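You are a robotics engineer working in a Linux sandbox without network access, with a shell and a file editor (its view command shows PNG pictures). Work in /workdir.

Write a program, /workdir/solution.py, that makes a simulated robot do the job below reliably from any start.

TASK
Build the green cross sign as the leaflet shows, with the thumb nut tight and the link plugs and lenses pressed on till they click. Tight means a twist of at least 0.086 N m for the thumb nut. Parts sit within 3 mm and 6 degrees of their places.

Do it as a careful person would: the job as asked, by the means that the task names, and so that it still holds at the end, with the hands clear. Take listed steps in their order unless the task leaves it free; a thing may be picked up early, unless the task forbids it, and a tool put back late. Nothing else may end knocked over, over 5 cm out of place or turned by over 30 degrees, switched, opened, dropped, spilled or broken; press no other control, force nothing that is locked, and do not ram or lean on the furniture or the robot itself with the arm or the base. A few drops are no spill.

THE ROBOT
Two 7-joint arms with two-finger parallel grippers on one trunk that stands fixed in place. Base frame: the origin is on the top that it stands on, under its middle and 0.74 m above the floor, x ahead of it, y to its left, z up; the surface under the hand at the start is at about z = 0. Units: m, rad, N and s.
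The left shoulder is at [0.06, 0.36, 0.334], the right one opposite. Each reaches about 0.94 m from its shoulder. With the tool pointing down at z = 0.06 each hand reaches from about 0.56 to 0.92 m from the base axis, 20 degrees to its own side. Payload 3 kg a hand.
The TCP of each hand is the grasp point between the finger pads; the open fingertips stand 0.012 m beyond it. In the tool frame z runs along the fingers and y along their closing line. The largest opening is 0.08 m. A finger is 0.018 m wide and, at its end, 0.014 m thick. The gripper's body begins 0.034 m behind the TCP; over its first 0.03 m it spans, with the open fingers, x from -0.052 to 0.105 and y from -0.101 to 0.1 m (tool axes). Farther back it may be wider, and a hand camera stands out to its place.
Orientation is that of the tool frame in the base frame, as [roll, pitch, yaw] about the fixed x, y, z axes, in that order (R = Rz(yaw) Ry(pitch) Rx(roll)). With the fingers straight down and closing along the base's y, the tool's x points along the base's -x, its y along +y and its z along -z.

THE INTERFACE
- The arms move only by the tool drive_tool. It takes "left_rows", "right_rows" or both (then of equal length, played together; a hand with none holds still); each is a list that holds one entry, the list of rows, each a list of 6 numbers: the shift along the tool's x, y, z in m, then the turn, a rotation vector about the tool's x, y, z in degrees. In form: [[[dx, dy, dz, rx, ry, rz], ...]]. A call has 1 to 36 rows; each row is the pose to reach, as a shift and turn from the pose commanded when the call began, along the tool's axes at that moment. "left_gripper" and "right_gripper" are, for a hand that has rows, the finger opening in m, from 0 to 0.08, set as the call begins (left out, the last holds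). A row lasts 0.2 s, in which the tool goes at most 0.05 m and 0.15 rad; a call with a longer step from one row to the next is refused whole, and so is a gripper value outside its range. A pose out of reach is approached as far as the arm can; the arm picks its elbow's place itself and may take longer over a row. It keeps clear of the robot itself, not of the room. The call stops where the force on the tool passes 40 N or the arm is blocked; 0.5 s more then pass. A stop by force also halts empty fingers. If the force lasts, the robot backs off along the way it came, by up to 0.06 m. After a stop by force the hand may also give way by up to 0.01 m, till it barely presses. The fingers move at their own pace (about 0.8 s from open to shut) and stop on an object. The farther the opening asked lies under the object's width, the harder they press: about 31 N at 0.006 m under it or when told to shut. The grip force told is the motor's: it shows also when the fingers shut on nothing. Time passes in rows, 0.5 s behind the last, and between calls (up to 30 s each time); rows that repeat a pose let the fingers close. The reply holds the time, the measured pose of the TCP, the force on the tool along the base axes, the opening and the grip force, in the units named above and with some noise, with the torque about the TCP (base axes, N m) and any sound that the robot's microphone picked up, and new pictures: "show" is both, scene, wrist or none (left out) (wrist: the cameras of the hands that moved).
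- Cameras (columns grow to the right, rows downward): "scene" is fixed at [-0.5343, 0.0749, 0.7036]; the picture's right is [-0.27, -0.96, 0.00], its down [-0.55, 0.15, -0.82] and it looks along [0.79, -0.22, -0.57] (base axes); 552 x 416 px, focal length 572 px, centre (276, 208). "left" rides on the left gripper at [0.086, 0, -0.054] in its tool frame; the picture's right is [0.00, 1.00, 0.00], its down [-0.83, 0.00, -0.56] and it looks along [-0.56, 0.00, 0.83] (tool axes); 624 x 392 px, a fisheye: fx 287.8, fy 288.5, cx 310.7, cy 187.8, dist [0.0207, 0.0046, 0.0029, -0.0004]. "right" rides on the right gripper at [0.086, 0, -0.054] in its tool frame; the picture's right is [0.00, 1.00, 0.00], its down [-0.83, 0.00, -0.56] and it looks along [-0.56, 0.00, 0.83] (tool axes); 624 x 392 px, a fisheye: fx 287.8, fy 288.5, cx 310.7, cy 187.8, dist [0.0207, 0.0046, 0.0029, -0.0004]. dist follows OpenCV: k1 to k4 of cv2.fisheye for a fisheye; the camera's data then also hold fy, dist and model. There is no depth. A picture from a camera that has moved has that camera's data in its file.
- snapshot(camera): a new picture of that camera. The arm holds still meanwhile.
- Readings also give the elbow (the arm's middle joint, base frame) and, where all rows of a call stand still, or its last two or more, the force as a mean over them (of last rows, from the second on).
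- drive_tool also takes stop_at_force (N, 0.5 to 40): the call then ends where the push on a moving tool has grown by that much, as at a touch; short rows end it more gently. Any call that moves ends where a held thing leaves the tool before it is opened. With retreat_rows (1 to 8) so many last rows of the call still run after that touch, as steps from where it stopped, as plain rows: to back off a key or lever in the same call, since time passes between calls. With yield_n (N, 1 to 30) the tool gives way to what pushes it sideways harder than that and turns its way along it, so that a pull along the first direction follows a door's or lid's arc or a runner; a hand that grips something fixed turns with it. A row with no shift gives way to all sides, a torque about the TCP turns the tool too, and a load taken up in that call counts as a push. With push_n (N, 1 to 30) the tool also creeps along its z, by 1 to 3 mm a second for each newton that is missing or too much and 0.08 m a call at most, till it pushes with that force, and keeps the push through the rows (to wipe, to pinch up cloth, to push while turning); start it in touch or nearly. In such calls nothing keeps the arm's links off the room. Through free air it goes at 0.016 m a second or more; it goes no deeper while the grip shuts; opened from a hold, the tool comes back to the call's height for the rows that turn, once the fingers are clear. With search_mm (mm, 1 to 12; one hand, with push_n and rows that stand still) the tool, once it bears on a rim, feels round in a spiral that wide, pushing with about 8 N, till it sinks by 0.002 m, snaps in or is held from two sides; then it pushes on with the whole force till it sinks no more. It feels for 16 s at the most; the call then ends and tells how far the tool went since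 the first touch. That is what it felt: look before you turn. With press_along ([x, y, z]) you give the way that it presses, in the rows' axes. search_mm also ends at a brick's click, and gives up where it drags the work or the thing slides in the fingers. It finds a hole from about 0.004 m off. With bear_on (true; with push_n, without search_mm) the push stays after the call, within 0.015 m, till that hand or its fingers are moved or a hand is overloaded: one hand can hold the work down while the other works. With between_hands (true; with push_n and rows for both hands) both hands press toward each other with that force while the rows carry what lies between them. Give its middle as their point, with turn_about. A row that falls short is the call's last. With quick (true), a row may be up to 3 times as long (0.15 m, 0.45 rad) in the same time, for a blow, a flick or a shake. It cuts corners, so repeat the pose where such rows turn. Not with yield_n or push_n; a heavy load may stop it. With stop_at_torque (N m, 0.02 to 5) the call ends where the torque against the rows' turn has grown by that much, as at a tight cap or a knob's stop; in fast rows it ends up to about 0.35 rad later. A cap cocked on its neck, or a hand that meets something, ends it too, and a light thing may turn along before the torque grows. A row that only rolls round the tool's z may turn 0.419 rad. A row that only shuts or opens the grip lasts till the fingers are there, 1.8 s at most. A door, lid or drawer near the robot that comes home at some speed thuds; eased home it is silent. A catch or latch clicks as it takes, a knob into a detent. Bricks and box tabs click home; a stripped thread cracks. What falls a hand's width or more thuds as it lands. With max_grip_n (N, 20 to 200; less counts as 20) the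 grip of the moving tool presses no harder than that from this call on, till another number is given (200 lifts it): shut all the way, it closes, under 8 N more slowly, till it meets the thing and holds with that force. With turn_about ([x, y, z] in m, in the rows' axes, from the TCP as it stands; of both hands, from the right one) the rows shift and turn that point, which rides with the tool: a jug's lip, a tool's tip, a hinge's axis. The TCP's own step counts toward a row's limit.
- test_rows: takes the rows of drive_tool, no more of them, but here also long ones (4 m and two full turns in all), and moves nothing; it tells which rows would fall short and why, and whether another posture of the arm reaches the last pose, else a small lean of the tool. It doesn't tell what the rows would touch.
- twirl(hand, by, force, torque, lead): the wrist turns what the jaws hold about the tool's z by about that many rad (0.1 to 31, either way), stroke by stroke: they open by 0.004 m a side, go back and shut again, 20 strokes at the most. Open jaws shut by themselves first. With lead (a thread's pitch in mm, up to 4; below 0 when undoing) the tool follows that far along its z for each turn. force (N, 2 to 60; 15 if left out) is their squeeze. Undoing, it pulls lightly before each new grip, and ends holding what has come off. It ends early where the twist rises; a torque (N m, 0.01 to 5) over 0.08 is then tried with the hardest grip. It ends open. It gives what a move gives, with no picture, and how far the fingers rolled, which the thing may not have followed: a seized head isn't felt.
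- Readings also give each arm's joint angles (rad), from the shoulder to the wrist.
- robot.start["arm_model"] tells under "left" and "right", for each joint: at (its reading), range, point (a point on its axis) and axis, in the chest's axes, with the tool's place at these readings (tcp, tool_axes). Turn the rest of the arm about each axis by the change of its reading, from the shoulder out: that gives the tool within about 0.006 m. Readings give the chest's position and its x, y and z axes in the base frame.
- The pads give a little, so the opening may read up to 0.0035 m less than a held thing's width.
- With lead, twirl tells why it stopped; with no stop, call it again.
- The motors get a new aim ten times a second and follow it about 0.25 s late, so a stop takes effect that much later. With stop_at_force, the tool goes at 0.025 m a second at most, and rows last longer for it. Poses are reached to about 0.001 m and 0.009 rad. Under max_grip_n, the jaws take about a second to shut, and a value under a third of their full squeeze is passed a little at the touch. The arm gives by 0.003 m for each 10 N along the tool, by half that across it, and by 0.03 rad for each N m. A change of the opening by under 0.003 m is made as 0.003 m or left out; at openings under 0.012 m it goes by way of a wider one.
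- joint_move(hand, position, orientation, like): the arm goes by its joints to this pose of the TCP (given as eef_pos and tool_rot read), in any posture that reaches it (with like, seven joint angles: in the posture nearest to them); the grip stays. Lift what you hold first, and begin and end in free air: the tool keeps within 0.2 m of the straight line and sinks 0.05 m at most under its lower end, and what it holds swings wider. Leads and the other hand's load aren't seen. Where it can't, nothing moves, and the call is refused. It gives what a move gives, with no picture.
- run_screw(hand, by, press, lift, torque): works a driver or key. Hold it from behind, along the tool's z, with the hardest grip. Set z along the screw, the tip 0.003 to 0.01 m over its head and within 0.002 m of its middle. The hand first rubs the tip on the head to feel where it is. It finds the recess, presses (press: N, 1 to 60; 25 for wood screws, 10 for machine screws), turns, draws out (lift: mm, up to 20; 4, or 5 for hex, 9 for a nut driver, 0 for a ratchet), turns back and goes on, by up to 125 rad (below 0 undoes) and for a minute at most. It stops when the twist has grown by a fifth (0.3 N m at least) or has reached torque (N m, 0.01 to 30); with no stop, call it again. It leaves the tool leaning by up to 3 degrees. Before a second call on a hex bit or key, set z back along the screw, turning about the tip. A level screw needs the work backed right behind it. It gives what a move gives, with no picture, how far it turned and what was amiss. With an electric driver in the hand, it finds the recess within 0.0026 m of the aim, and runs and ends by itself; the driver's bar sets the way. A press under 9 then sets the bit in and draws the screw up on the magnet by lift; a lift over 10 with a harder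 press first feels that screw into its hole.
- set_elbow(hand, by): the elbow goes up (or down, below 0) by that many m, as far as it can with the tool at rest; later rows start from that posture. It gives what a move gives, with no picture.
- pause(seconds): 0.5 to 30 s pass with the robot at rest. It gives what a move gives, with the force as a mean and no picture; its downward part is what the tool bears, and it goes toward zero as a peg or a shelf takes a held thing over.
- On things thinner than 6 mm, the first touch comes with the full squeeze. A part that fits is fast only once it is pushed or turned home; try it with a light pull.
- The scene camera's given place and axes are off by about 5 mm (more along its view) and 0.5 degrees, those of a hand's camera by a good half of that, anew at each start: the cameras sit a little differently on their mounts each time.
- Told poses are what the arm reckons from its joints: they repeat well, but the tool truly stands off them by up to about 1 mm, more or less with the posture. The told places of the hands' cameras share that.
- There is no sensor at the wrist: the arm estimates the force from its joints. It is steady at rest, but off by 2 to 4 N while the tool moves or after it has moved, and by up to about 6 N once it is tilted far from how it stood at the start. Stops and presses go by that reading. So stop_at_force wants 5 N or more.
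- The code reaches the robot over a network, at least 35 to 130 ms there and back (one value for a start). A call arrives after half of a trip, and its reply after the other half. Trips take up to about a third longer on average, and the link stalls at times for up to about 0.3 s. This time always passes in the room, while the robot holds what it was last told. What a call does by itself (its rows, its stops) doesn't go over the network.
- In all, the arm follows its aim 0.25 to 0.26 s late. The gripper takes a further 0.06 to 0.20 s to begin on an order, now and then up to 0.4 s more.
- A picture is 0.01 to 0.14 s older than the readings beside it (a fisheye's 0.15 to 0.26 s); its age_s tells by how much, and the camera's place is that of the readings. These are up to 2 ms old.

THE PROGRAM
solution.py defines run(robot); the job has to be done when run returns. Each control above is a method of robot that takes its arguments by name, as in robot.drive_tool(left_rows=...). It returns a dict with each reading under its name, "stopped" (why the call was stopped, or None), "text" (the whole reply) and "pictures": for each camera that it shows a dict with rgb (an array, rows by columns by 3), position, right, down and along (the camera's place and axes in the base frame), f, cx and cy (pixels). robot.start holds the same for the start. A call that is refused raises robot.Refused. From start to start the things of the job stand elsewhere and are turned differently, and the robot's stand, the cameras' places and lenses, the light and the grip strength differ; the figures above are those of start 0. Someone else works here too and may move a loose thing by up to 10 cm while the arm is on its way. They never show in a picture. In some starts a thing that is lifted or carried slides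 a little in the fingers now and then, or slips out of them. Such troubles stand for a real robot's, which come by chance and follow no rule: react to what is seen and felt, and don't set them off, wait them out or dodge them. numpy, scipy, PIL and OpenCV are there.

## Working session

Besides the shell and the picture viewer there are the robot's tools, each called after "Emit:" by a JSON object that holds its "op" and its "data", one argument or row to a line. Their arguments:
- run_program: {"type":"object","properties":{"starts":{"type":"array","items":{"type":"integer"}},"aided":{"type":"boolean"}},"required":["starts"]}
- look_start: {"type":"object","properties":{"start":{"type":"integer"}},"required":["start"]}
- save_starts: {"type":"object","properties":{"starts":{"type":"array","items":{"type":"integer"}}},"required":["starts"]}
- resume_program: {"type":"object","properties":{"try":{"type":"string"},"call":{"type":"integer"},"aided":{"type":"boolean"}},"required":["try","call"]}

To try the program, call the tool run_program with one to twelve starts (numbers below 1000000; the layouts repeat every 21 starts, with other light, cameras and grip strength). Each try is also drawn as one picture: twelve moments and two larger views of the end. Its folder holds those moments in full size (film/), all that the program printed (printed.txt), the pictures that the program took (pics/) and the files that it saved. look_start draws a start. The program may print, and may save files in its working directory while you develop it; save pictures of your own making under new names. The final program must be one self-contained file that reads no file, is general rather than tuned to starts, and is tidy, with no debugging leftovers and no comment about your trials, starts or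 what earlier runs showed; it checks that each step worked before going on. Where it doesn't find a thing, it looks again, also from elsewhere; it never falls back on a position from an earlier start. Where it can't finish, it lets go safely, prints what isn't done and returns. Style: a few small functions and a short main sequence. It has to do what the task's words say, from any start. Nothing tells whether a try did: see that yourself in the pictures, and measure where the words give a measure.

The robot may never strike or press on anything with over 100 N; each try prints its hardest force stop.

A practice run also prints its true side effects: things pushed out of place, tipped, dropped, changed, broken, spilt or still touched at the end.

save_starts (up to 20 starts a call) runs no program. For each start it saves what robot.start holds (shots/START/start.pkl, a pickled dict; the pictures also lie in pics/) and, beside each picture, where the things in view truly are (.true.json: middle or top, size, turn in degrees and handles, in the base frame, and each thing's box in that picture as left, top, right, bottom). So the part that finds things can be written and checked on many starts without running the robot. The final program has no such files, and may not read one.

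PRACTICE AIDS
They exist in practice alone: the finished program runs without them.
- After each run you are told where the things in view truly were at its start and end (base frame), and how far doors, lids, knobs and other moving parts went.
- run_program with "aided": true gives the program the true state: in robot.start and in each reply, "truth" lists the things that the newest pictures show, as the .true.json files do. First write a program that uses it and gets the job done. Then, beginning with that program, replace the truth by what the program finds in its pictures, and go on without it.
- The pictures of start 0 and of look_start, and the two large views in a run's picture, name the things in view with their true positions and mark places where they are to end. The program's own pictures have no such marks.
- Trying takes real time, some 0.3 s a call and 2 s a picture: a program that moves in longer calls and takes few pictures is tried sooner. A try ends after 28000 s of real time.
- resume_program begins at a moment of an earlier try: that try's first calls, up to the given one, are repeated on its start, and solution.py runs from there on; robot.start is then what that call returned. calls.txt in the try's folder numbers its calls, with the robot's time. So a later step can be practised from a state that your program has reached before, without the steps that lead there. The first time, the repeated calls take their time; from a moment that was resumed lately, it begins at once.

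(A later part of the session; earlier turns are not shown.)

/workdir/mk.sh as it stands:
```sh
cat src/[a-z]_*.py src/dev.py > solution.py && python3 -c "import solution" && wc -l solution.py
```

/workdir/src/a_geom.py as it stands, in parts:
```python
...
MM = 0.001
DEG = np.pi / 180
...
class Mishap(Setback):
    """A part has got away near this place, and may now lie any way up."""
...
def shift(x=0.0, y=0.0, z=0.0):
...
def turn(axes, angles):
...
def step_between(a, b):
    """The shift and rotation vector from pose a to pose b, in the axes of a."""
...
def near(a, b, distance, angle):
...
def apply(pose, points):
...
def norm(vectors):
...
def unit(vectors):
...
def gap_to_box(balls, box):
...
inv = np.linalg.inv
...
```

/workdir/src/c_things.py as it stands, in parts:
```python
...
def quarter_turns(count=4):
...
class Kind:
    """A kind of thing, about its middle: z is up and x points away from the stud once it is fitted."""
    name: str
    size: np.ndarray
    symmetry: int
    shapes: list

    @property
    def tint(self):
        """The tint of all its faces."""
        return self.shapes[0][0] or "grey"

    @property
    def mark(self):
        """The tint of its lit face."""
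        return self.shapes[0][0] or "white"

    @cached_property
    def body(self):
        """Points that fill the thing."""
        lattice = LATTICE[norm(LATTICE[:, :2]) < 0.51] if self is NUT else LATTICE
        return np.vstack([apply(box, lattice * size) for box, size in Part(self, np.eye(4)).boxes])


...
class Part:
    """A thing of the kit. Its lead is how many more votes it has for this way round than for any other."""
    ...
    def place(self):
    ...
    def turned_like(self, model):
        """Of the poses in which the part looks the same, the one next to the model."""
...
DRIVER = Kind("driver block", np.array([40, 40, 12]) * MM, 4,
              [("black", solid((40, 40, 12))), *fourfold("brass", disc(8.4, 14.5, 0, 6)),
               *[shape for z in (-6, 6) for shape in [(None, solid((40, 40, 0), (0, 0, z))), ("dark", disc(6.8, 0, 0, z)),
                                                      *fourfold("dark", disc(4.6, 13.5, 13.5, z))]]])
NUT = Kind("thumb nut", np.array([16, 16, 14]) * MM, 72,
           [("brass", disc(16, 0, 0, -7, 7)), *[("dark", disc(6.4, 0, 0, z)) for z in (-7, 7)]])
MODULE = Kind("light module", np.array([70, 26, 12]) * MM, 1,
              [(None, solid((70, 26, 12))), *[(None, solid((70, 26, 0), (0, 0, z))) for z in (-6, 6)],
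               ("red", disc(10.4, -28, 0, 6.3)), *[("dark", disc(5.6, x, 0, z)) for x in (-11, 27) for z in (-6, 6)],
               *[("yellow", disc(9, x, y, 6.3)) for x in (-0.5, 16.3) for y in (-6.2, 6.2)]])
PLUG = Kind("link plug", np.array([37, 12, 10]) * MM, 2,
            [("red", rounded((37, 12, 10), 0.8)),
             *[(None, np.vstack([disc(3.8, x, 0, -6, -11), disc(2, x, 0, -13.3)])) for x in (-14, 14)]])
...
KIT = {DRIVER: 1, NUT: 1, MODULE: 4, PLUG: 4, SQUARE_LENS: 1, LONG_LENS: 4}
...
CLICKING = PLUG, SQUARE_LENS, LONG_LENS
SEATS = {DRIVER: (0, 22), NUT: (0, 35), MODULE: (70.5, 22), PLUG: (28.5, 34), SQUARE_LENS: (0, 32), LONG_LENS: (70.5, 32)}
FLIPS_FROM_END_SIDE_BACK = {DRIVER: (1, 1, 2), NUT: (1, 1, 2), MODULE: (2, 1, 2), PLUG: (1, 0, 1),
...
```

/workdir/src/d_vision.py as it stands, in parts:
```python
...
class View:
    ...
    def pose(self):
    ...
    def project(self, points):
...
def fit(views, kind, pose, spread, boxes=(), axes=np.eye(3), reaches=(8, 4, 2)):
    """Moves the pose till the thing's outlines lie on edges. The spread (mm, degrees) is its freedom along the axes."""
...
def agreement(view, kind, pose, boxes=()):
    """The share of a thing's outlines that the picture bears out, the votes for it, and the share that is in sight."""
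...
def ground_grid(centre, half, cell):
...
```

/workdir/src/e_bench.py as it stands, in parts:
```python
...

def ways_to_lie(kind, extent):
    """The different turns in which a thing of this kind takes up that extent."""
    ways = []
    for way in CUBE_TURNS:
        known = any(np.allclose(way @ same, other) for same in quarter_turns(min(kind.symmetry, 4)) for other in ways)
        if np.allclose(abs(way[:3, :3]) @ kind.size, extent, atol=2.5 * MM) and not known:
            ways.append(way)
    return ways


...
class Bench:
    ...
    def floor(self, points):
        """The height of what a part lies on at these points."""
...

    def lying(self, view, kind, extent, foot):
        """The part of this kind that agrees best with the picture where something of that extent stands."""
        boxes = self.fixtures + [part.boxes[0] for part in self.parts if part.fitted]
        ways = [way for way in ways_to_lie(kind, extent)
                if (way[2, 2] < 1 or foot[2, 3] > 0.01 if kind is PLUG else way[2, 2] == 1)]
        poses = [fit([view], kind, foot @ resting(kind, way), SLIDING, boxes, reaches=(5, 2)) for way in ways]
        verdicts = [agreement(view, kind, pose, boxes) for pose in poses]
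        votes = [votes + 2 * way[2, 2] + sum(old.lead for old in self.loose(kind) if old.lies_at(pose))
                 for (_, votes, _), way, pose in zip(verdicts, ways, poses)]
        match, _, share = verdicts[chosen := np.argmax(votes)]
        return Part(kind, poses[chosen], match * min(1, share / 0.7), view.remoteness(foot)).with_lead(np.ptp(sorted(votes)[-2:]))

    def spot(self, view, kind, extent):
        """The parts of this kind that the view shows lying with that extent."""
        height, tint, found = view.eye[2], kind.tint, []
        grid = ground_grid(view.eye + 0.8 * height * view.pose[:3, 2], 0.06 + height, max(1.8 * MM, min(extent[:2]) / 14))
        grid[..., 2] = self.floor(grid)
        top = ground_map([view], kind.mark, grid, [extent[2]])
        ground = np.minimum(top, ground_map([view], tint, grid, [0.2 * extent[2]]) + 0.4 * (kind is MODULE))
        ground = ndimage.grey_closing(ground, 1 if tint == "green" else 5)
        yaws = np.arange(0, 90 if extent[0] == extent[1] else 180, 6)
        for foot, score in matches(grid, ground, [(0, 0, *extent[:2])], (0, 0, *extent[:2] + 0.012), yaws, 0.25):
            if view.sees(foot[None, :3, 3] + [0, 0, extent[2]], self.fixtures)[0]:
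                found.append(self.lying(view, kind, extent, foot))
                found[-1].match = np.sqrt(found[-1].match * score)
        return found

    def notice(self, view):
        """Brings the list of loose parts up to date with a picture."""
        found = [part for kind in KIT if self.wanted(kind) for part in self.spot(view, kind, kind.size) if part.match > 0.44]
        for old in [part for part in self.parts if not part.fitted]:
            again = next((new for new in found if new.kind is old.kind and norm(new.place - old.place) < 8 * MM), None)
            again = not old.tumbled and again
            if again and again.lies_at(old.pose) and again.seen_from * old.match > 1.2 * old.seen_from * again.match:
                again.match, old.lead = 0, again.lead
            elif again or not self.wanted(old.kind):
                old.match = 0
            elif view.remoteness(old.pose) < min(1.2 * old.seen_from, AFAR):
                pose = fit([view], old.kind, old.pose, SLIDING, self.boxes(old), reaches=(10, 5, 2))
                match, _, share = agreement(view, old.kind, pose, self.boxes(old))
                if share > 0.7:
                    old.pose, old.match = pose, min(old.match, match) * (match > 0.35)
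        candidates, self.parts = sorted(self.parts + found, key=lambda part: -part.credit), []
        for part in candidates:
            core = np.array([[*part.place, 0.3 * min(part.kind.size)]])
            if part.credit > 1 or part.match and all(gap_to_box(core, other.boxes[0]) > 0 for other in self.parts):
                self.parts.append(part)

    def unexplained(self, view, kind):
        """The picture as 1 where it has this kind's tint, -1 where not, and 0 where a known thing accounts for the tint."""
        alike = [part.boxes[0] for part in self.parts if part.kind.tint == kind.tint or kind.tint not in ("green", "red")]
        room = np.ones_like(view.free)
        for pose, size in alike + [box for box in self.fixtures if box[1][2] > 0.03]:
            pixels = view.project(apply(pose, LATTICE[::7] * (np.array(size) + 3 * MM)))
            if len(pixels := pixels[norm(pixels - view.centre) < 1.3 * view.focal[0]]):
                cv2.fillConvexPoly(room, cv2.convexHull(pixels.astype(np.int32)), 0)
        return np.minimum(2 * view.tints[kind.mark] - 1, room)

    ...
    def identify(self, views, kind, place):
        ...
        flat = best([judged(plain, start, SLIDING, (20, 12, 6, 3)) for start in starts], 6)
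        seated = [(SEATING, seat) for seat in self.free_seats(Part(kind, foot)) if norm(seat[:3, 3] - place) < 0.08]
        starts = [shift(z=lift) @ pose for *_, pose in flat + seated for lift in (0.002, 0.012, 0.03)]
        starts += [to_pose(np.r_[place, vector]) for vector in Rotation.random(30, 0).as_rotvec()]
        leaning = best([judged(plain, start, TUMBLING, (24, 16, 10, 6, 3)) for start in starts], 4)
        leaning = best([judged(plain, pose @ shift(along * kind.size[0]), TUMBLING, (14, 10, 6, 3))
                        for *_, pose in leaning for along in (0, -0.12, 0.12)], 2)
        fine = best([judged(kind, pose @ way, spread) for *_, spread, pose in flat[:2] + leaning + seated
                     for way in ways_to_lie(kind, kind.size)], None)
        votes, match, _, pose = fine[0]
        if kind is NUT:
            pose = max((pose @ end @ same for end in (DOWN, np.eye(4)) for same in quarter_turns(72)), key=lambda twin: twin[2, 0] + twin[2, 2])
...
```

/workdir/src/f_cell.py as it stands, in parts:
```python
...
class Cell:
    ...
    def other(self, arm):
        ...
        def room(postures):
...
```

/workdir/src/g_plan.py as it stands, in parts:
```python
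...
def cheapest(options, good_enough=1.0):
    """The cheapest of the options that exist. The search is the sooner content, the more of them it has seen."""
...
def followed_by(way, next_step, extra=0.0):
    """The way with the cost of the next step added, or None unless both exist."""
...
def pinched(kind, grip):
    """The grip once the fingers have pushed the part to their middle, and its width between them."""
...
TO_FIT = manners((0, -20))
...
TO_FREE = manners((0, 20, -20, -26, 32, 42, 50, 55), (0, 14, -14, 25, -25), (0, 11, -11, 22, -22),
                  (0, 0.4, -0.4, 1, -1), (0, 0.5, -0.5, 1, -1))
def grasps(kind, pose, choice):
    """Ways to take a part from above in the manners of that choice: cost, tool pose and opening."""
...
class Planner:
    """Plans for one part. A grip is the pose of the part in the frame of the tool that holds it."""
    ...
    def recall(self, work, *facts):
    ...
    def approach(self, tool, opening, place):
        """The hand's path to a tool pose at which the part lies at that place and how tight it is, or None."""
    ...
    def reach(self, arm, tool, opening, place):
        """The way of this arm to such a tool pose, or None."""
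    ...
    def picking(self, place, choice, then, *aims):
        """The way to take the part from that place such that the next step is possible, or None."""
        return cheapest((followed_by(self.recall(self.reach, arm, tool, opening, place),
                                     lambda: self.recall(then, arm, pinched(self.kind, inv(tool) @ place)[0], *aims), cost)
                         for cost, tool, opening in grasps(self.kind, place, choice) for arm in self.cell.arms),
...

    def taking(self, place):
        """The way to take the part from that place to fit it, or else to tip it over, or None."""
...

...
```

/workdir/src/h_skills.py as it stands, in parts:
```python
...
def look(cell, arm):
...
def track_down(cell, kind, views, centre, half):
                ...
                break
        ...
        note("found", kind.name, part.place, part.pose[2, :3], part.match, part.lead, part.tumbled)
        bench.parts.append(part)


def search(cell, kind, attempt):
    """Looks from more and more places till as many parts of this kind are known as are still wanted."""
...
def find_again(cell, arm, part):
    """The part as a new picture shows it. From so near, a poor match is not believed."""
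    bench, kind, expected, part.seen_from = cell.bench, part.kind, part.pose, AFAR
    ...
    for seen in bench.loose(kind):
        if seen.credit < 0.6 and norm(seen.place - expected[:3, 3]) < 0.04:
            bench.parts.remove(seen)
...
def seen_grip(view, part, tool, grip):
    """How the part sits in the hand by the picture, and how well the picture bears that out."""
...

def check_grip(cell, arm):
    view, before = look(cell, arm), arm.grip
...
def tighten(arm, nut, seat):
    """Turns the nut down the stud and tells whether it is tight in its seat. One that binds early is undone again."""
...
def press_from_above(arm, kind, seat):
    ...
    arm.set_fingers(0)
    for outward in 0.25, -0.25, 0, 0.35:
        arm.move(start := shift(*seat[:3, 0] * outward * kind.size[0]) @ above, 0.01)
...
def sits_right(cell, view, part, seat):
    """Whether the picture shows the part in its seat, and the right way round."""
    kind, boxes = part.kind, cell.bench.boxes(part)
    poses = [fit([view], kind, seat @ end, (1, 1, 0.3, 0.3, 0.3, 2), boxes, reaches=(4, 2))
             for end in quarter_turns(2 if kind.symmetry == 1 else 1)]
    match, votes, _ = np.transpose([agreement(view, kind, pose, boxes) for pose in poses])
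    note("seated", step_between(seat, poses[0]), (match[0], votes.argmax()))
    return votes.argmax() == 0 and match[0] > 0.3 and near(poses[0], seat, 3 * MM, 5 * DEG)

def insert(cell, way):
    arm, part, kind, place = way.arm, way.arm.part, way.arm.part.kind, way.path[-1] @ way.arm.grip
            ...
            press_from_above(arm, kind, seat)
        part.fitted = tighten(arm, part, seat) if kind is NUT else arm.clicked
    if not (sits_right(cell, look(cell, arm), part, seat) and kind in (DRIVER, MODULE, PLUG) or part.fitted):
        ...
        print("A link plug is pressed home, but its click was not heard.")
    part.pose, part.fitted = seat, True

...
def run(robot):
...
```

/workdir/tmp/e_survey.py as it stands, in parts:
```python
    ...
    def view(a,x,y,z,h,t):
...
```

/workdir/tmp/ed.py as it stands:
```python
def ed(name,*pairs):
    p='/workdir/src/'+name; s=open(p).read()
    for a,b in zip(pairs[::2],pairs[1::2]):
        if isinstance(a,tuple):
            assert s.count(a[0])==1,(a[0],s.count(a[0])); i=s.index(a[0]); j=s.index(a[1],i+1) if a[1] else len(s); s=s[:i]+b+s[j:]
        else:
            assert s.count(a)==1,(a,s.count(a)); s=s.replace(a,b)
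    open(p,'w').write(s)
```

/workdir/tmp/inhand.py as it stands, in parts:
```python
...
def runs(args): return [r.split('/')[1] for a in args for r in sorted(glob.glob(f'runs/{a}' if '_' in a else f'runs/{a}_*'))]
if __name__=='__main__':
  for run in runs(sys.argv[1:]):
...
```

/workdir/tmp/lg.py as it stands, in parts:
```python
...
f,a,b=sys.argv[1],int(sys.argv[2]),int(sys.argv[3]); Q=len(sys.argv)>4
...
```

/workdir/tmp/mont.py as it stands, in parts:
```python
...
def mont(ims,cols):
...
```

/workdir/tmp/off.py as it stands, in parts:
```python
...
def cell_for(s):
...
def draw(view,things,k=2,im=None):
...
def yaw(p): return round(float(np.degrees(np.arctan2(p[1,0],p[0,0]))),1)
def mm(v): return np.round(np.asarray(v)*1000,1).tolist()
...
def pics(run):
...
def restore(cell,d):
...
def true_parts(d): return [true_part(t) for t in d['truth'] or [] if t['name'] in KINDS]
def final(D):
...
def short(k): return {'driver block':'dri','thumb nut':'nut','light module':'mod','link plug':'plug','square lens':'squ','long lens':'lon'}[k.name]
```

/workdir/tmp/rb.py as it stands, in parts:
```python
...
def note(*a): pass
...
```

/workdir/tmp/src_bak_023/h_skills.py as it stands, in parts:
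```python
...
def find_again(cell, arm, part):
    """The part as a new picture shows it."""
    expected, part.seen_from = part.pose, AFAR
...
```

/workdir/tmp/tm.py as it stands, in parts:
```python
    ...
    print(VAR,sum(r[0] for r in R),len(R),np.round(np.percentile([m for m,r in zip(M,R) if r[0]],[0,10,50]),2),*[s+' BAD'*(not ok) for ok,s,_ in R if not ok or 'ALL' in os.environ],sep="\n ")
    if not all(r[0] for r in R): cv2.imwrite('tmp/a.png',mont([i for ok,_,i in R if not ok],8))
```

```bash
cd /workdir; cat > tmp/pg.py <<'E'
from inhand import *
import os
def job(run):
    c=cell_for(int(run.split('start')[1])); out=[]
    for d in final(pics(run)):
        if 'check_grip' not in d['tag']: continue
        v=restore(c,d); arm=v.arm
        if arm.part.kind is not PLUG: continue
        g,m=seen_grip(v,replace(arm.part,lead=1e3),arm.pose,arm.grip); P=arm.pose@g
        T=[t for t in d['truth'] if t['name']==PLUG.name and norm(t['centre']-P[:3,3])<.015]
        if not T: continue
        right=(np.array(T[0]['centre'])-P[:3,3])@P[:3,2]<0
        V=[agreement(v,PLUG,P@turn('x',a*np.pi))[1] for a in (0,1)]
        eye=apply(inv(P),v.eye); eye[:2]=abs(eye[:2])
        im=cv2.getRectSubPix(draw(v,[(PLUG,P)],1.3),(190,130),tuple(map(float,(v.project(P[None,:3,3])[0]+.5)*1.3))); cv2.putText(im,f"{run[9:]}/{d['n']} {V[0]-V[1]:.0f}",(1,10),0,.4,(0,255,255),1)
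        out.append((right,V[0]-V[1],tuple((unit(eye)*2).round().astype(int).tolist()),arm.part.lead,im))
    return out
if __name__=='__main__':
    from multiprocessing import Pool
    R=sum(Pool(2).map(job,runs(sys.argv[1:]),1),[]); ims=[]
    for key in sorted({(r[0],r[2]) for r in R}):
        S=sorted([r for r in R if (r[0],r[2])==key],key=lambda r:r[1]); print(key,len(S),np.percentile([r[1] for r in S],[0,10,50,100]).round(),'lead',np.percentile([r[3] for r in S],[0,10,50]).round()); ims+=[S[0][4],S[len(S)//2][4]][:len(S)]
    cv2.imwrite('tmp/a.png',mont(ims,6))
E
OMP_NUM_THREADS=1 python3 tmp/pg.py 026 030
```

```text
Traceback (most recent call last):
  File "/workdir/tmp/pg.py", line 21, in <module>
    for key in sorted({(r[0],r[2]) for r in R}):
                       ^^^^^^^^^^^
TypeError: unhashable type: 'list'
```

View /workdir/tmp/a.png

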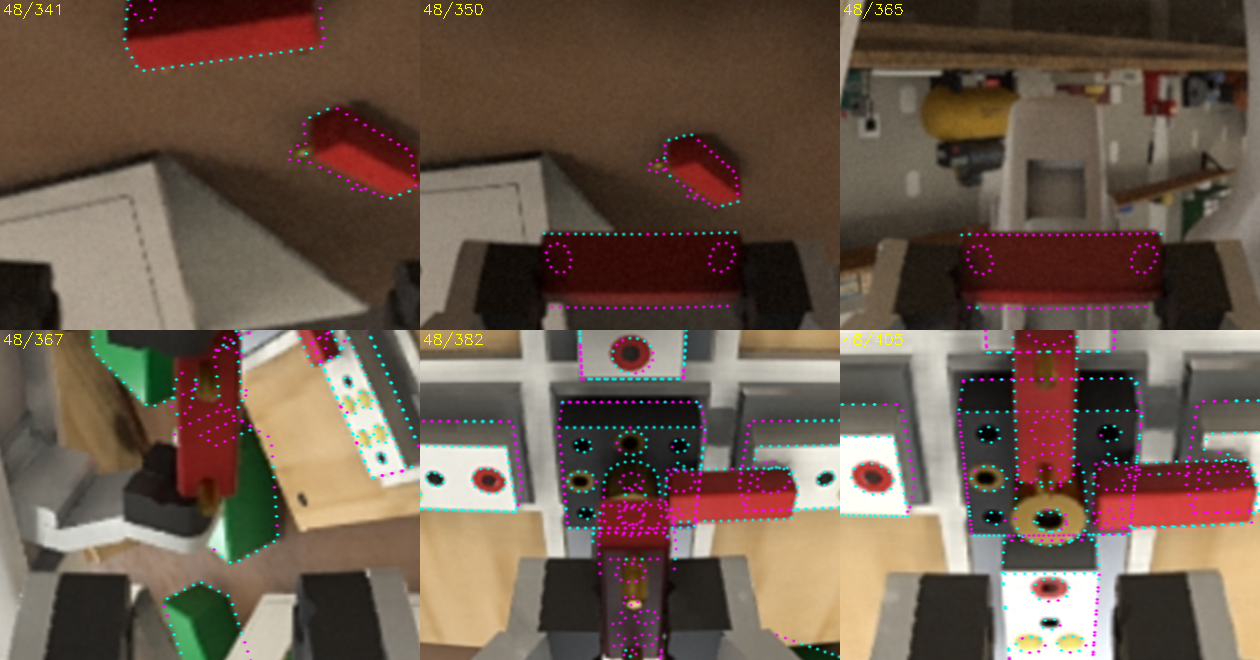

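```bash
cd /workdir; sed -i 's/eye=apply(inv(P),v.eye);/eye=apply(inv(P),v.eye)[0];/' tmp/pg.py; OMP_NUM_THREADS=1 python3 tmp/pg.py 026 030
```

```text
(np.False_, (0, 0, -2)) 2 [-7. -7. -7. -7.] lead [4. 4. 4.]
(np.False_, (2, 0, 1)) 1 [-2. -2. -2. -2.] lead [4. 4. 4.]
(np.True_, (0, 0, -2)) 31 [-2.  1.  6. 10.] lead [ 7. 11. 35.]
(np.True_, (0, 0, 2)) 4 [4. 4. 5. 7.] lead [15. 15. 22.]
(np.True_, (0, 1, -2)) 125 [-5.  1.  5. 13.] lead [10. 21. 40.]
(np.True_, (0, 1, 2)) 28 [0. 3. 6. 9.] lead [11. 15. 41.]
(np.True_, (0, 2, 0)) 8 [-2.  0.  7. 24.] lead [30. 30. 39.]
(np.True_, (1, 1, 1)) 1 [6. 6. 6. 6.] lead [36. 36. 36.]
(np.True_, (1, 1, 2)) 3 [3. 4. 6. 8.] lead [36. 37. 39.]
(np.True_, (2, 0, 0)) 2 [1. 2. 5. 9.] lead [28. 28. 28.]
(np.True_, (2, 0, 1)) 73 [ 7.  8. 10. 14.] lead [ 7. 16. 38.]
(np.True_, (2, 1, 0)) 42 [-2.  1.  7. 14.] lead [12. 14. 24.]
```

View /workdir/tmp/a.png

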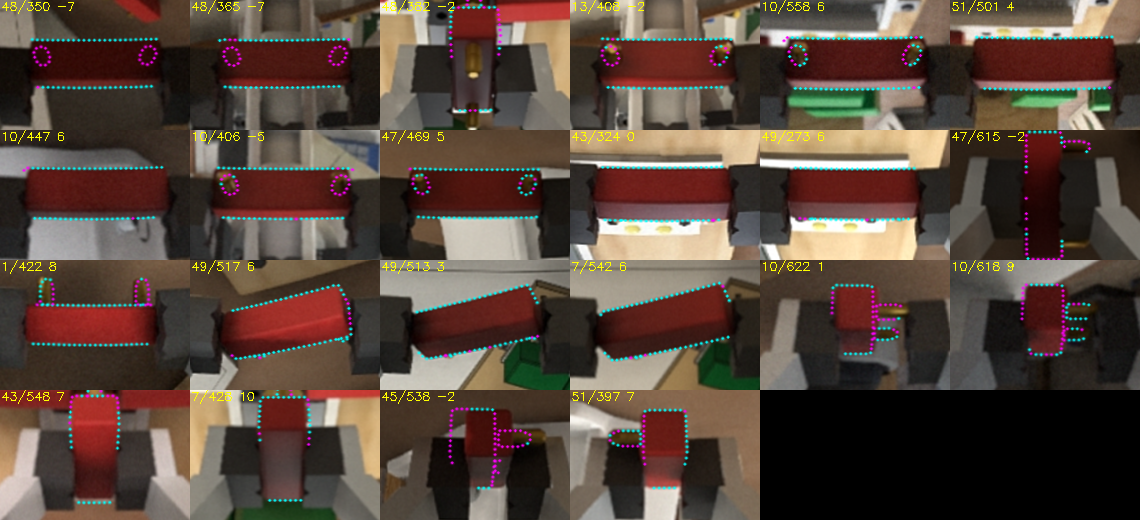

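```bash
cd /workdir; cat > tmp/pf.py <<'E'
from inhand import *
def job(run):
    c=cell_for(int(run.split('start')[1])); out=[]; b=c.bench
    for d in final(pics(run)):
        if 'find_again' not in d['tag']: continue
        v=restore(c,d); arm=v.arm; aim=(arm.pose@shift(z=.06))[:3,3]
        p=min([p for p in b.parts if not p.fitted],key=lambda p:norm(p.place-aim))
        if p.kind is not PLUG: continue
        T=[t for t in true_parts(d) if t.kind is PLUG and norm(t.place-p.place)<.012]
        if not T: continue
        ok=lambda q:1 if q.pose[:3,2]@T[0].pose[:3,2]>.7 or (T[0].pose@shift(z=-.0045)-q.pose)[:3,3]@q.pose[:3,2]<-.003 else -1
        b.parts=[q for q in b.parts if q.fitted]
        q=min(b.spot(v,PLUG,PLUG.size),key=lambda q:norm(q.place-p.place),default=None)
        if q: out.append((round(ok(q)*q.lead),round(ok(p)*p.lead),'t'*p.tumbled,run[9:],d['n']))
    return out
if __name__=='__main__':
    from multiprocessing import Pool
    R=sorted(sum(Pool(2).map(job,runs(sys.argv[1:]),1),[])); print(len(R),*[f'{r[0]}/{r[1]}{r[2]}' for r in R]); print([r for r in R if min(r[:2])<0])
E
OMP_NUM_THREADS=1 python3 tmp/pf.py 025 026 030
```

```text
184 -7/45 -6/36 -6/44 -6/59 -5/12 -4/15 -3/15 -3/20 -3/28 -3/30 -2/29 -2/43 -1/18 -1/19 -1/29 -1/36 0/11 0/27 0/34 1/10 1/16 1/38 1/43 1/53 1/95 2/20 2/32 2/38 2/39 3/-7 3/13 3/14 3/16 3/24 3/25 3/43 3/46 3/48 3/61 4/9 4/10 4/12t 4/16 4/22 4/25 4/25 4/28 4/34 4/45 4/48 5/5 5/15 5/18 5/20 5/25 5/42 5/44 5/46 5/47 5/63 5/66 6/0 6/1 6/7 6/9 6/14 6/18 6/19 6/19 6/23 6/26 6/35 6/37 6/38 6/41 6/56 7/1 7/6 7/7 7/8 7/8 7/8 7/10 7/15 7/23 7/24 7/26 7/31 7/54 7/56 7/65 8/7 8/8 8/14 8/15 8/17 8/18 8/20 8/26 8/27 8/31 8/34t 8/35 8/38 8/47 8/51 8/52 9/-1 9/4 9/5 9/10 9/14 9/14 9/18 9/24 9/28 9/34 9/35 9/38 9/39 9/42 9/48 9/54 9/86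 10/6 10/7 10/13 10/16 10/19 10/20 10/26 10/28 10/28 10/33 10/33 10/38 10/69 11/9 11/13 11/24 11/27 11/27 11/30 11/32 11/34 11/36 11/43 11/44 11/44 11/45 11/48 11/57 12/4 12/4 12/7 12/8 12/31 12/41 12/59 13/5 13/11 13/13 13/13 13/14t 13/24 13/40 13/47 13/53 13/69 14/2 14/7 14/13 14/14 14/16 14/27 14/33 14/42 15/30 15/32 15/55 16/7 16/8 17/39 17/49
[(-7, 45, '', '7', 533), (-6, 36, '', '9', 296), (-6, 44, '', '18', 421), (-6, 59, '', '49', 370), (-5, 12, '', '10', 549), (-4, 15, '', '9', 383), (-3, 15, '', '43', 340), (-3, 20, '', '46', 464), (-3, 28, '', '49', 455), (-3, 30, '', '9', 324), (-2, 29, '', '8', 457), (-2, 43, '', '11', 561), (-1, 18, '', '9', 452), (-1, 19, '', '9', 423), (-1, 29, '', '10', 467), (-1, 36, '', '49', 532), (3, -7, '', '48', 341), (9, -1, '', '51', 289)]
```

```bash
cd /workdir/tmp && cat > e1.py <<'E'
from ed import ed
ed('c_things.py',"PLUG: (28.5, 34)","PLUG: (29, 34)",
'''    @property
    def boxes(self):''','''    @property
    def doubtful(self):
        """Whether a close picture leaves in doubt that it is there, or where its pins are."""
        return not self.tumbled and (self.match < 0.6 or self.kind is PLUG and self.lead < 12)

    @property
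    def boxes(self):''')
ed('h_skills.py',
'"""The part as a new picture shows it. From so near, a poor match is not believed."""','"""The part as a new picture shows it."""',
"if seen.credit < 0.6 and norm(","if seen.doubtful and norm(",
"for outward in 0.25, -0.25, 0, 0.35:","for outward in 0.28, 0, 0.4, -0.25, 0.15, 0.35, -0.1:",
'''seat @ end, (1, 1, 0.3, 0.3, 0.3, 2), boxes, reaches=(4, 2))
             for end in quarter_turns(2 if kind.symmetry == 1 else 1)]''','''seat @ way, (1, 1, 0.3, 0.3, 0.3, 2), boxes, reaches=(4, 2)) for way in ways_to_lie(kind, kind.size)]''',
('    note("seated"','def insert('),'''    note("seated", step_between(seat, Part(kind, poses[votes.argmax()]).turned_like(seat)), (match[votes.argmax()], np.ptp(sorted(votes)[-2:])))
    return match[votes.argmax()] > 0.35 and near(Part(kind, poses[votes.argmax()]).turned_like(seat), seat, 3 * MM, 5 * DEG)


''',
('        part.fitted = tighten(','    part.pose, part.fitted = seat'),'''        fast = tighten(arm, part, seat) if kind is NUT else arm.clicked
    look(cell, arm) if kind not in (DRIVER, MODULE) else note
    if not (sits_right(cell, look(cell, arm), part, seat) if kind in (DRIVER, MODULE) else fast):
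        cell.bench.parts.remove(part)
        raise Mishap(f"the {kind.name} does not sit right", kind, seat[:3, 3])
''')
E
python3 e1.py; cd ..; cat > tmp/x.py <<'E'
from off import *
D=final(pics('030_start47')); c=cell_for(47); d=[d for d in D if 'circle' in d['tag']][0]; restore(c,d); b=c.bench
print([(short(p.kind),mm(p.place),yaw(p.pose),round(p.match,2)) for p in b.parts if norm(p.place-[.147,-.13,0])<.2]); print([x is not None and (mm(x[:3,3]),yaw(x)) for x in (b.block,b.rack,b.leaflet)])
p=Part(DRIVER,shift(.147,-.13,.006)); b.parts.append(p); P=Planner(c,p,MM)
from collections import Counter
C=Counter()
for cost,tool,op in grasps(DRIVER,p.pose,TO_FREE):
    a=P.approach(tool,op,p.pose); C['all']+=1
    if a:
        C['ap']+=1
        for arm in c.arms:
            if P.reach(arm,tool,op,p.pose): C[arm.side]+=1
print(C)
E
OMP_NUM_THREADS=1 python3 tmp/x.py; python3 tmp/lg.py 030_start47 138 202 | grep -E ">>|cpu[0-9][0-9]" | cut -c1-150
```

```text
[('plug', [92.5, 11.6, 6.0], 127.2, np.float64(0.79)), ('plug', [195.9, -49.1, 6.0], 134.0, np.float64(0.78)), ('mod', [234.9, -13.5, 6.0], -39.2, np.float64(0.76)), ('nut', [43.9, -227.8, 7.0], -179.7, np.float64(0.74)), ('mod', [149.2, -242.0, 6.0], 103.4, np.float64(0.74)), ('dri', [318.3, -136.9, 27.0], -135.5, np.float64(0.45)), ('dri', [316.5, -208.7, 27.0], -135.4, np.float64(0.45)), ('dri', [296.9, -115.8, 27.0], -135.2, np.float64(0.37))]
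[([174.6, 82.2, 6.0], 134.9), ([624.0, -431.2, 42.0], -135.1), ([538.5, -5.6, 132.6], -45.5)]
Counter({'all': 4800, 'ap': 2238, 'left': 1536, 'right': 1054})
# 128 379.2 {left: [still 1] left_gripper: 0.051} -> [0.1599 -0.0589 0.1698] F [-0.3 0.4 0.7] w 0.051 0.0  cpu488.2
>> seen link plug [-0.5 0 -0.3 0 0.4 0.0] 0.8255 17.1
>> SETBACK the fingers met something on their way to the link plug
>> found link plug [0.1517 -0.02 0.006] [0 -1.0 0.0] 0.7102 14.4518 True
>> seen driver block [1.6 -0.1 0 0 0 -0.0] 0.7938 66.7
>> grip driver block [-0.5 0 0.3 0 0.2 0.0] [0.79 0.0]
>> grip driver block [-0.4 0 -0.1 -0.1 -0.4 0.0] [0.8 0.0]
>> short 0.0006
>> home [-0.5 -0.2 -0.1 -0.1 0 -0.2]
>> seated [-0.2 0.3 0.2 -0.1 0 0.0] [0.57 0.0]
>> seen thumb nut [0.3 -0.8 0 0 0 0.1] 0.7902 0.0
>> SETBACK there is less room round the thumb nut than it seemed
```

```bash
cd /workdir; python3 tmp/tl.py 030_start51 255 312 mod | cut -c1-170; python3 tmp/tl.py 030_start51 845 1010 lon | cut -c1-170
```

```text
224 find_a l [158, -240, 71] t20 T (162, -276, 6, 106, 0) M (162, -276, 6, 105, '+z0')
    262 seen  [0.4 0.5 0.0 -0.0 0.0 0.3] 0.7528 179.8
229 pick_u l [156, -250, 16] t20 T (152, -280, 6, 82, 0) M (162, -275, 6, 106, '+z0')
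234 check_ l [157, -240, 70] t20 T (154, -265, 47, 84, 31) M (163, -265, 61, 106, '+z0')
    273 grip  [-2.2 2.3 -1.7 -0.3 11.6 7.5] [0.38 0.0]
238 check_ l [453, -196, 96] t25 T (477, -184, 74, -152, 27) (408, -222, 28, -45, 0) M (471, -177, 86, -136, '+z7')
    278 grip  [-1.3 -0.0 0.2 -0.0 -0.3 -0.1] [0.54 0.0]
    281 laid 0.0224 0
248 find_a l [483, -173, 82] t0 T (483, -185, 18, -157, 0) M (483, -173, 18, -136, '+z0')
    290 SETBACK the  does not lie as it seemed to
252 find_a l [483, -185, 83] t0 T (483, -185, 18, -157, 0) M (483, -185, 18, -157, '+z0')
    295 seen  [0.2 0.2 0.0 0.0 0.0 -0.1] 0.7305 196.3
257 pick_u l [483, -186, 26] t0 T (484, -186, 18, -158, 1) M (483, -186, 18, -157, '+z0')
261 check_ l [483, -186, 83] t0 T (484, -185, 76, -157, 1) M (483, -186, 75, -157, '+z0')
    305 grip  [-0.2 -0.0 -0.0 -0.0 -0.6 0.0] [0.71 0.0]
265 check_ l [308, -223, 93] t0 T (309, -222, 86, -135, 1) M (309, -222, 86, -135, '+z0')
    310 grip  [0.1 -0.0 -0.1 -0.0 0.1 0.1] [0.84 0.0]
730 insert r [407, -124, 140] t0 T (408, -123, 38, 45, 0) M
    848 seated [0.1 0.5 0.0 -0.0 0.0 -0.1] [0.57 0.0]
735 find_a r [588, -270, 123] t0 T (589, -270, 21, -59, 0) M (588, -271, 21, 122, '+z0')
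    854 seen  [-0.2 -1.0 0.0 0.0 0.0 -1.4] 0.8277 0.5
740 pick_u r [589, -270, 36] t0 T (589, -270, 21, -59, 0) M (589, -270, 21, 121, '+z0')
744 check_ r [589, -271, 123] t0 T (589, -271, 108, -59, 0) M (589, -271, 108, 121, '+z0')
    864 grip  [0.1 -0.0 -0.0 -0.3 -0.7 -180.0] [0.57 0.0]
748 check_ r [408, -222, 139] t0 T (408, -222, 125, -45, 0) M (408, -222, 124, -45, '+z0')
    869 grip  [0.5 -0.0 -0.2 -0.0 -0.2 -0.0] [0.75 0.0]
    872 short 0.0016
    874 home [-0.8 -0.0 0.4 0.1 0.1 -0.1]
756 insert r [409, -224, 139] t0 T (408, -222, 38, -45, 0) M
    880 seated [-0.2 -0.0 -0.1 -0.0 0.0 -0.0] [0.99 0.0]
761 find_a r [694, -268, 123] t0 T (717, -246, 21, 44, 0) M (718, -246, 21, -136, '+z0')
    886 SETBACK the  does not lie as it seemed to
765 find_a r [708, -255, 123] t0 T (717, -246, 21, 44, 0) M (717, -246, 21, 44, '+z0')
    891 seen  [-0.1 0.1 -0.0 -0.0 0.0 -0.0] 0.7964 15.3
770 pick_u r [708, -254, 36] t0 T (717, -246, 21, 44, 0) M (717, -246, 21, 44, '+z0')
774 check_ r [708, -255, 123] t0 T (717, -246, 108, 44, 0) M (717, -246, 108, 44, '+z0')
    901 grip  [-0.1 0.0 0.2 0.0 -0.3 0.0] [0.81 0.0]
777 check_ r [576, -260, 124] t0 T (566, -269, 108, -135, 1) M (567, -269, 108, -135, '+z0')
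    905 grip  [0.3 -0.0 0.2 0.0 0.4 -0.0] [0.83 0.0]
    908 laid 0.0003 0
787 find_a r [566, -268, 123] t0 T (566, -269, 21, -135, 0) M (567, -269, 21, -135, '+z0')
    917 seen  [0.7 -0.3 0.0 0.0 -0.0 -0.2] 0.81 24.8
792 pick_u r [566, -269, 36] t0 T (566, -269, 21, -135, 0) M (566, -269, 21, -135, '+z0')
796 check_ r [565, -269, 123] t0 T (565, -269, 108, -135, 0) M (565, -269, 107, -135, '+z0')
    927 grip  [0.2 -0.0 -0.3 -0.0 -0.4 0.0] [0.76 0.0]
799 check_ r [309, -123, 141] t0 T (309, -123, 125, 135, 0) M (309, -123, 126, 135, '+z0')
    931 grip  [-0.2 -0.0 0.2 -0.0 0.3 0.0] [0.69 0.0]
    934 short 0.0011
    936 home [0.5 0.5 0.1 -0.0 0.1 0.0]
807 insert r [309, -124, 140] t0 T (308, -123, 38, 135, 0) M
    942 seated [0.6 0.2 -0.1 -0.0 0.0 -0.1] [0.73 0.0]
813 find_a r [531, -362, 122] t14 T (521, -393, 21, 56, 0) M (521, -393, 21, 56, '+z0')
    949 seen  [2.9 -0.7 0.0 0.0 0.0 -0.1] 0.6926 2.6
818 pick_u r [539, -364, 36] t14 T (521, -393, 21, 55, 0) M (523, -391, 21, 56, '+z0')
822 check_ r [533, -359, 122] t14 T (515, -389, 107, 55, 0) M (517, -386, 107, 56, '+z0')
    959 grip  [66.4 -2.0 1.5 0.3 -39.8 -175.1] [0.54 0.0]
827 check_ r [185, -70, 124] t12 T (150, -71, 108, 0, 2) M (150, -71, 107, 180, '+z0')
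    965 grip  [0.2 -0.6 -0.3 -2.1 -0.3 -0.0] [0.57 0.0]
    968 laid 0.0006 0
843 find_a l [150, -77, 123] t0 T (150, -77, 21, 0, 0) M (150, -77, 21, 180, '+z0')
    983 SETBACK the  does not lie as it seemed to
848 find_a l [150, -78, 122] t0 T (150, -77, 21, 0, 0) M (150, -78, 21, 0, '+z0')
    989 seen  [0.6 0.3 0.0 0.0 0.0 0.2] 0.845 11.4
853 pick_u l [150, -78, 36] t0 T (150, -77, 21, 0, 0) M (151, -78, 21, 0, '+z0')
857 check_ l [150, -77, 123] t0 T (150, -77, 108, 0, 0) M (151, -77, 108, 0, '+z0')
    999 grip  [0.2 -0.0 0.2 -0.0 0.3 0.0] [0.98 0.0]
860 check_ l [309, -222, 140] t0 T (308, -222, 125, -135, 0) M (308, -223, 125, -135, '+z0')
    1003 grip  [-0.2 -0.0 0.2 -0.0 -0.3 0.0] [0.67 0.0]
    1006 short 0.0011
    1008 home [0.6 -0.1 -0.1 -0.1 -0.2 0.0]
```

```bash
cd /workdir/tmp && cat > e1.py <<'E'
from ed import ed
ed('e_bench.py',
"for part in self.spot(view, kind, kind.size) if part.match > 0.44]","for part in self.spot(view, kind)\n                 if part.match > (0.6 if self.floor(part.place[None]) else 0.44)]",
('        candidates, self.parts = sorted','    def unexplained'),
'''        self.admit(found)

    def admit(self, newcomers):
        """Lists more parts. Of two in one place the more credible stays, and no doubtful one beyond the kit's count."""
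        candidates, self.parts = sorted(self.parts + newcomers, key=lambda part: -part.credit), []
        for part in candidates:
            core = np.array([[*part.place, 0.3 * min(part.kind.size)]])
            least = 0.6 * (sum(other.kind is part.kind for other in self.parts) >= KIT[part.kind])
            if part.credit > 1 or part.match > least and all(gap_to_box(core, other.boxes[0]) > 0 for other in self.parts):
                self.parts.append(part)

''',
('    def lying(','        poses = [fit([view]'),'''    def lying(self, view, kind, foot):
        """The part of this kind that agrees best with the picture at that foot. Only plugs are taken to lie on their sides."""
        boxes = self.fixtures + [part.boxes[0] for part in self.parts if part.fitted]
        ways = [way for way in ways_to_lie(kind) if (way[2, 2] < 1 or foot[2, 3] > 0.01 if kind is PLUG else way[2, 2] == 1)]
''',
('    def spot(','        grid = ground_grid(view.eye'),'''    def spot(self, view, kind):
        """The parts of this kind that the view shows lying flat."""
        height, extent, tint, found = view.eye[2], kind.size, kind.tint, []
''',
"self.lying(view, kind, extent, foot)","self.lying(view, kind, foot)",
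('def ways_to_lie(','    ways = []'),'''def ways_to_lie(kind):
    """The different turns in which a thing of this kind takes up the same room."""
''',"@ kind.size, extent, atol","@ kind.size, kind.size, atol",
"for way in ways_to_lie(kind, kind.size)], None)","for way in ways_to_lie(kind)], None)")
ed('h_skills.py',"ways_to_lie(kind, kind.size)","ways_to_lie(kind)",
"        bench.parts.append(part)\n\n\ndef search","        bench.admit([part])\n\n\ndef search")
ed('g_plan.py',
('        return cheapest((followed_by(self.recall(self.reach, arm, tool, opening, place),\n                                     lambda','    def taking'),
'''        options = (followed_by(way, lambda: self.recall(then, arm, pinched(self.kind, inv(tool) @ place)[0], *aims), cost)
                   for cost, tool, opening in grasps(self.kind, place, choice) for arm in self.cell.arms
                   if (way := self.recall(self.reach, arm, tool, opening, place)))
        return cheapest(itertools.islice(options, 80), 2 if choice is TO_FIT else 5)

''')
E
python3 e1.py; cd ..; sed -i 's/b.spot(v,\([A-Z]*\),[A-Z]*.size)/b.spot(v,\1)/' tmp/pf.py tmp/reg.py; sh mk.sh; OMP_NUM_THREADS=1 timeout 560 python3 tmp/lay.py | grep -E '\*|!'; K=dri OMP_NUM_THREADS=1 python3 tmp/reg.py 030_start4[2-7]
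```

```text
1707 solution.py
10 15s thu:LS11!
 grip 16 [0.47, 0.97, 1.1] [0.41, 1.09, 1.09] [89.9, 179.82, 179.9] [0.64, 0.65, 0.79, 0.83, 0.83] 16
 find 10 [0.75, 1.64, 2.0] [0.0, 0.0, 0.0] [90.15, 180.0, 180.0] [0.69, 0.7, 0.72, 0.79, 0.79] 10
 seat 6 [0.58, 1.01, 1.01] [0.0, 0.0, 0.0] [0.24, 0.55, 0.61] [0.49, 0.5, 0.56, 0.67, 0.67] 6
 true 26 [0.0, 0.0, 0.0] [0.0, 0.0, 0.0] [0.0, 0.0, 0.0] [0.44, 0.47, 0.71, 0.75, 0.77] 25
 ghost 270 [0.0, 0.0, 0.0] [0.0, 0.0, 0.0] [0.0, 0.0, 0.0] [0.12, 0.2, 0.33, 0.48, 0.73] 42
```

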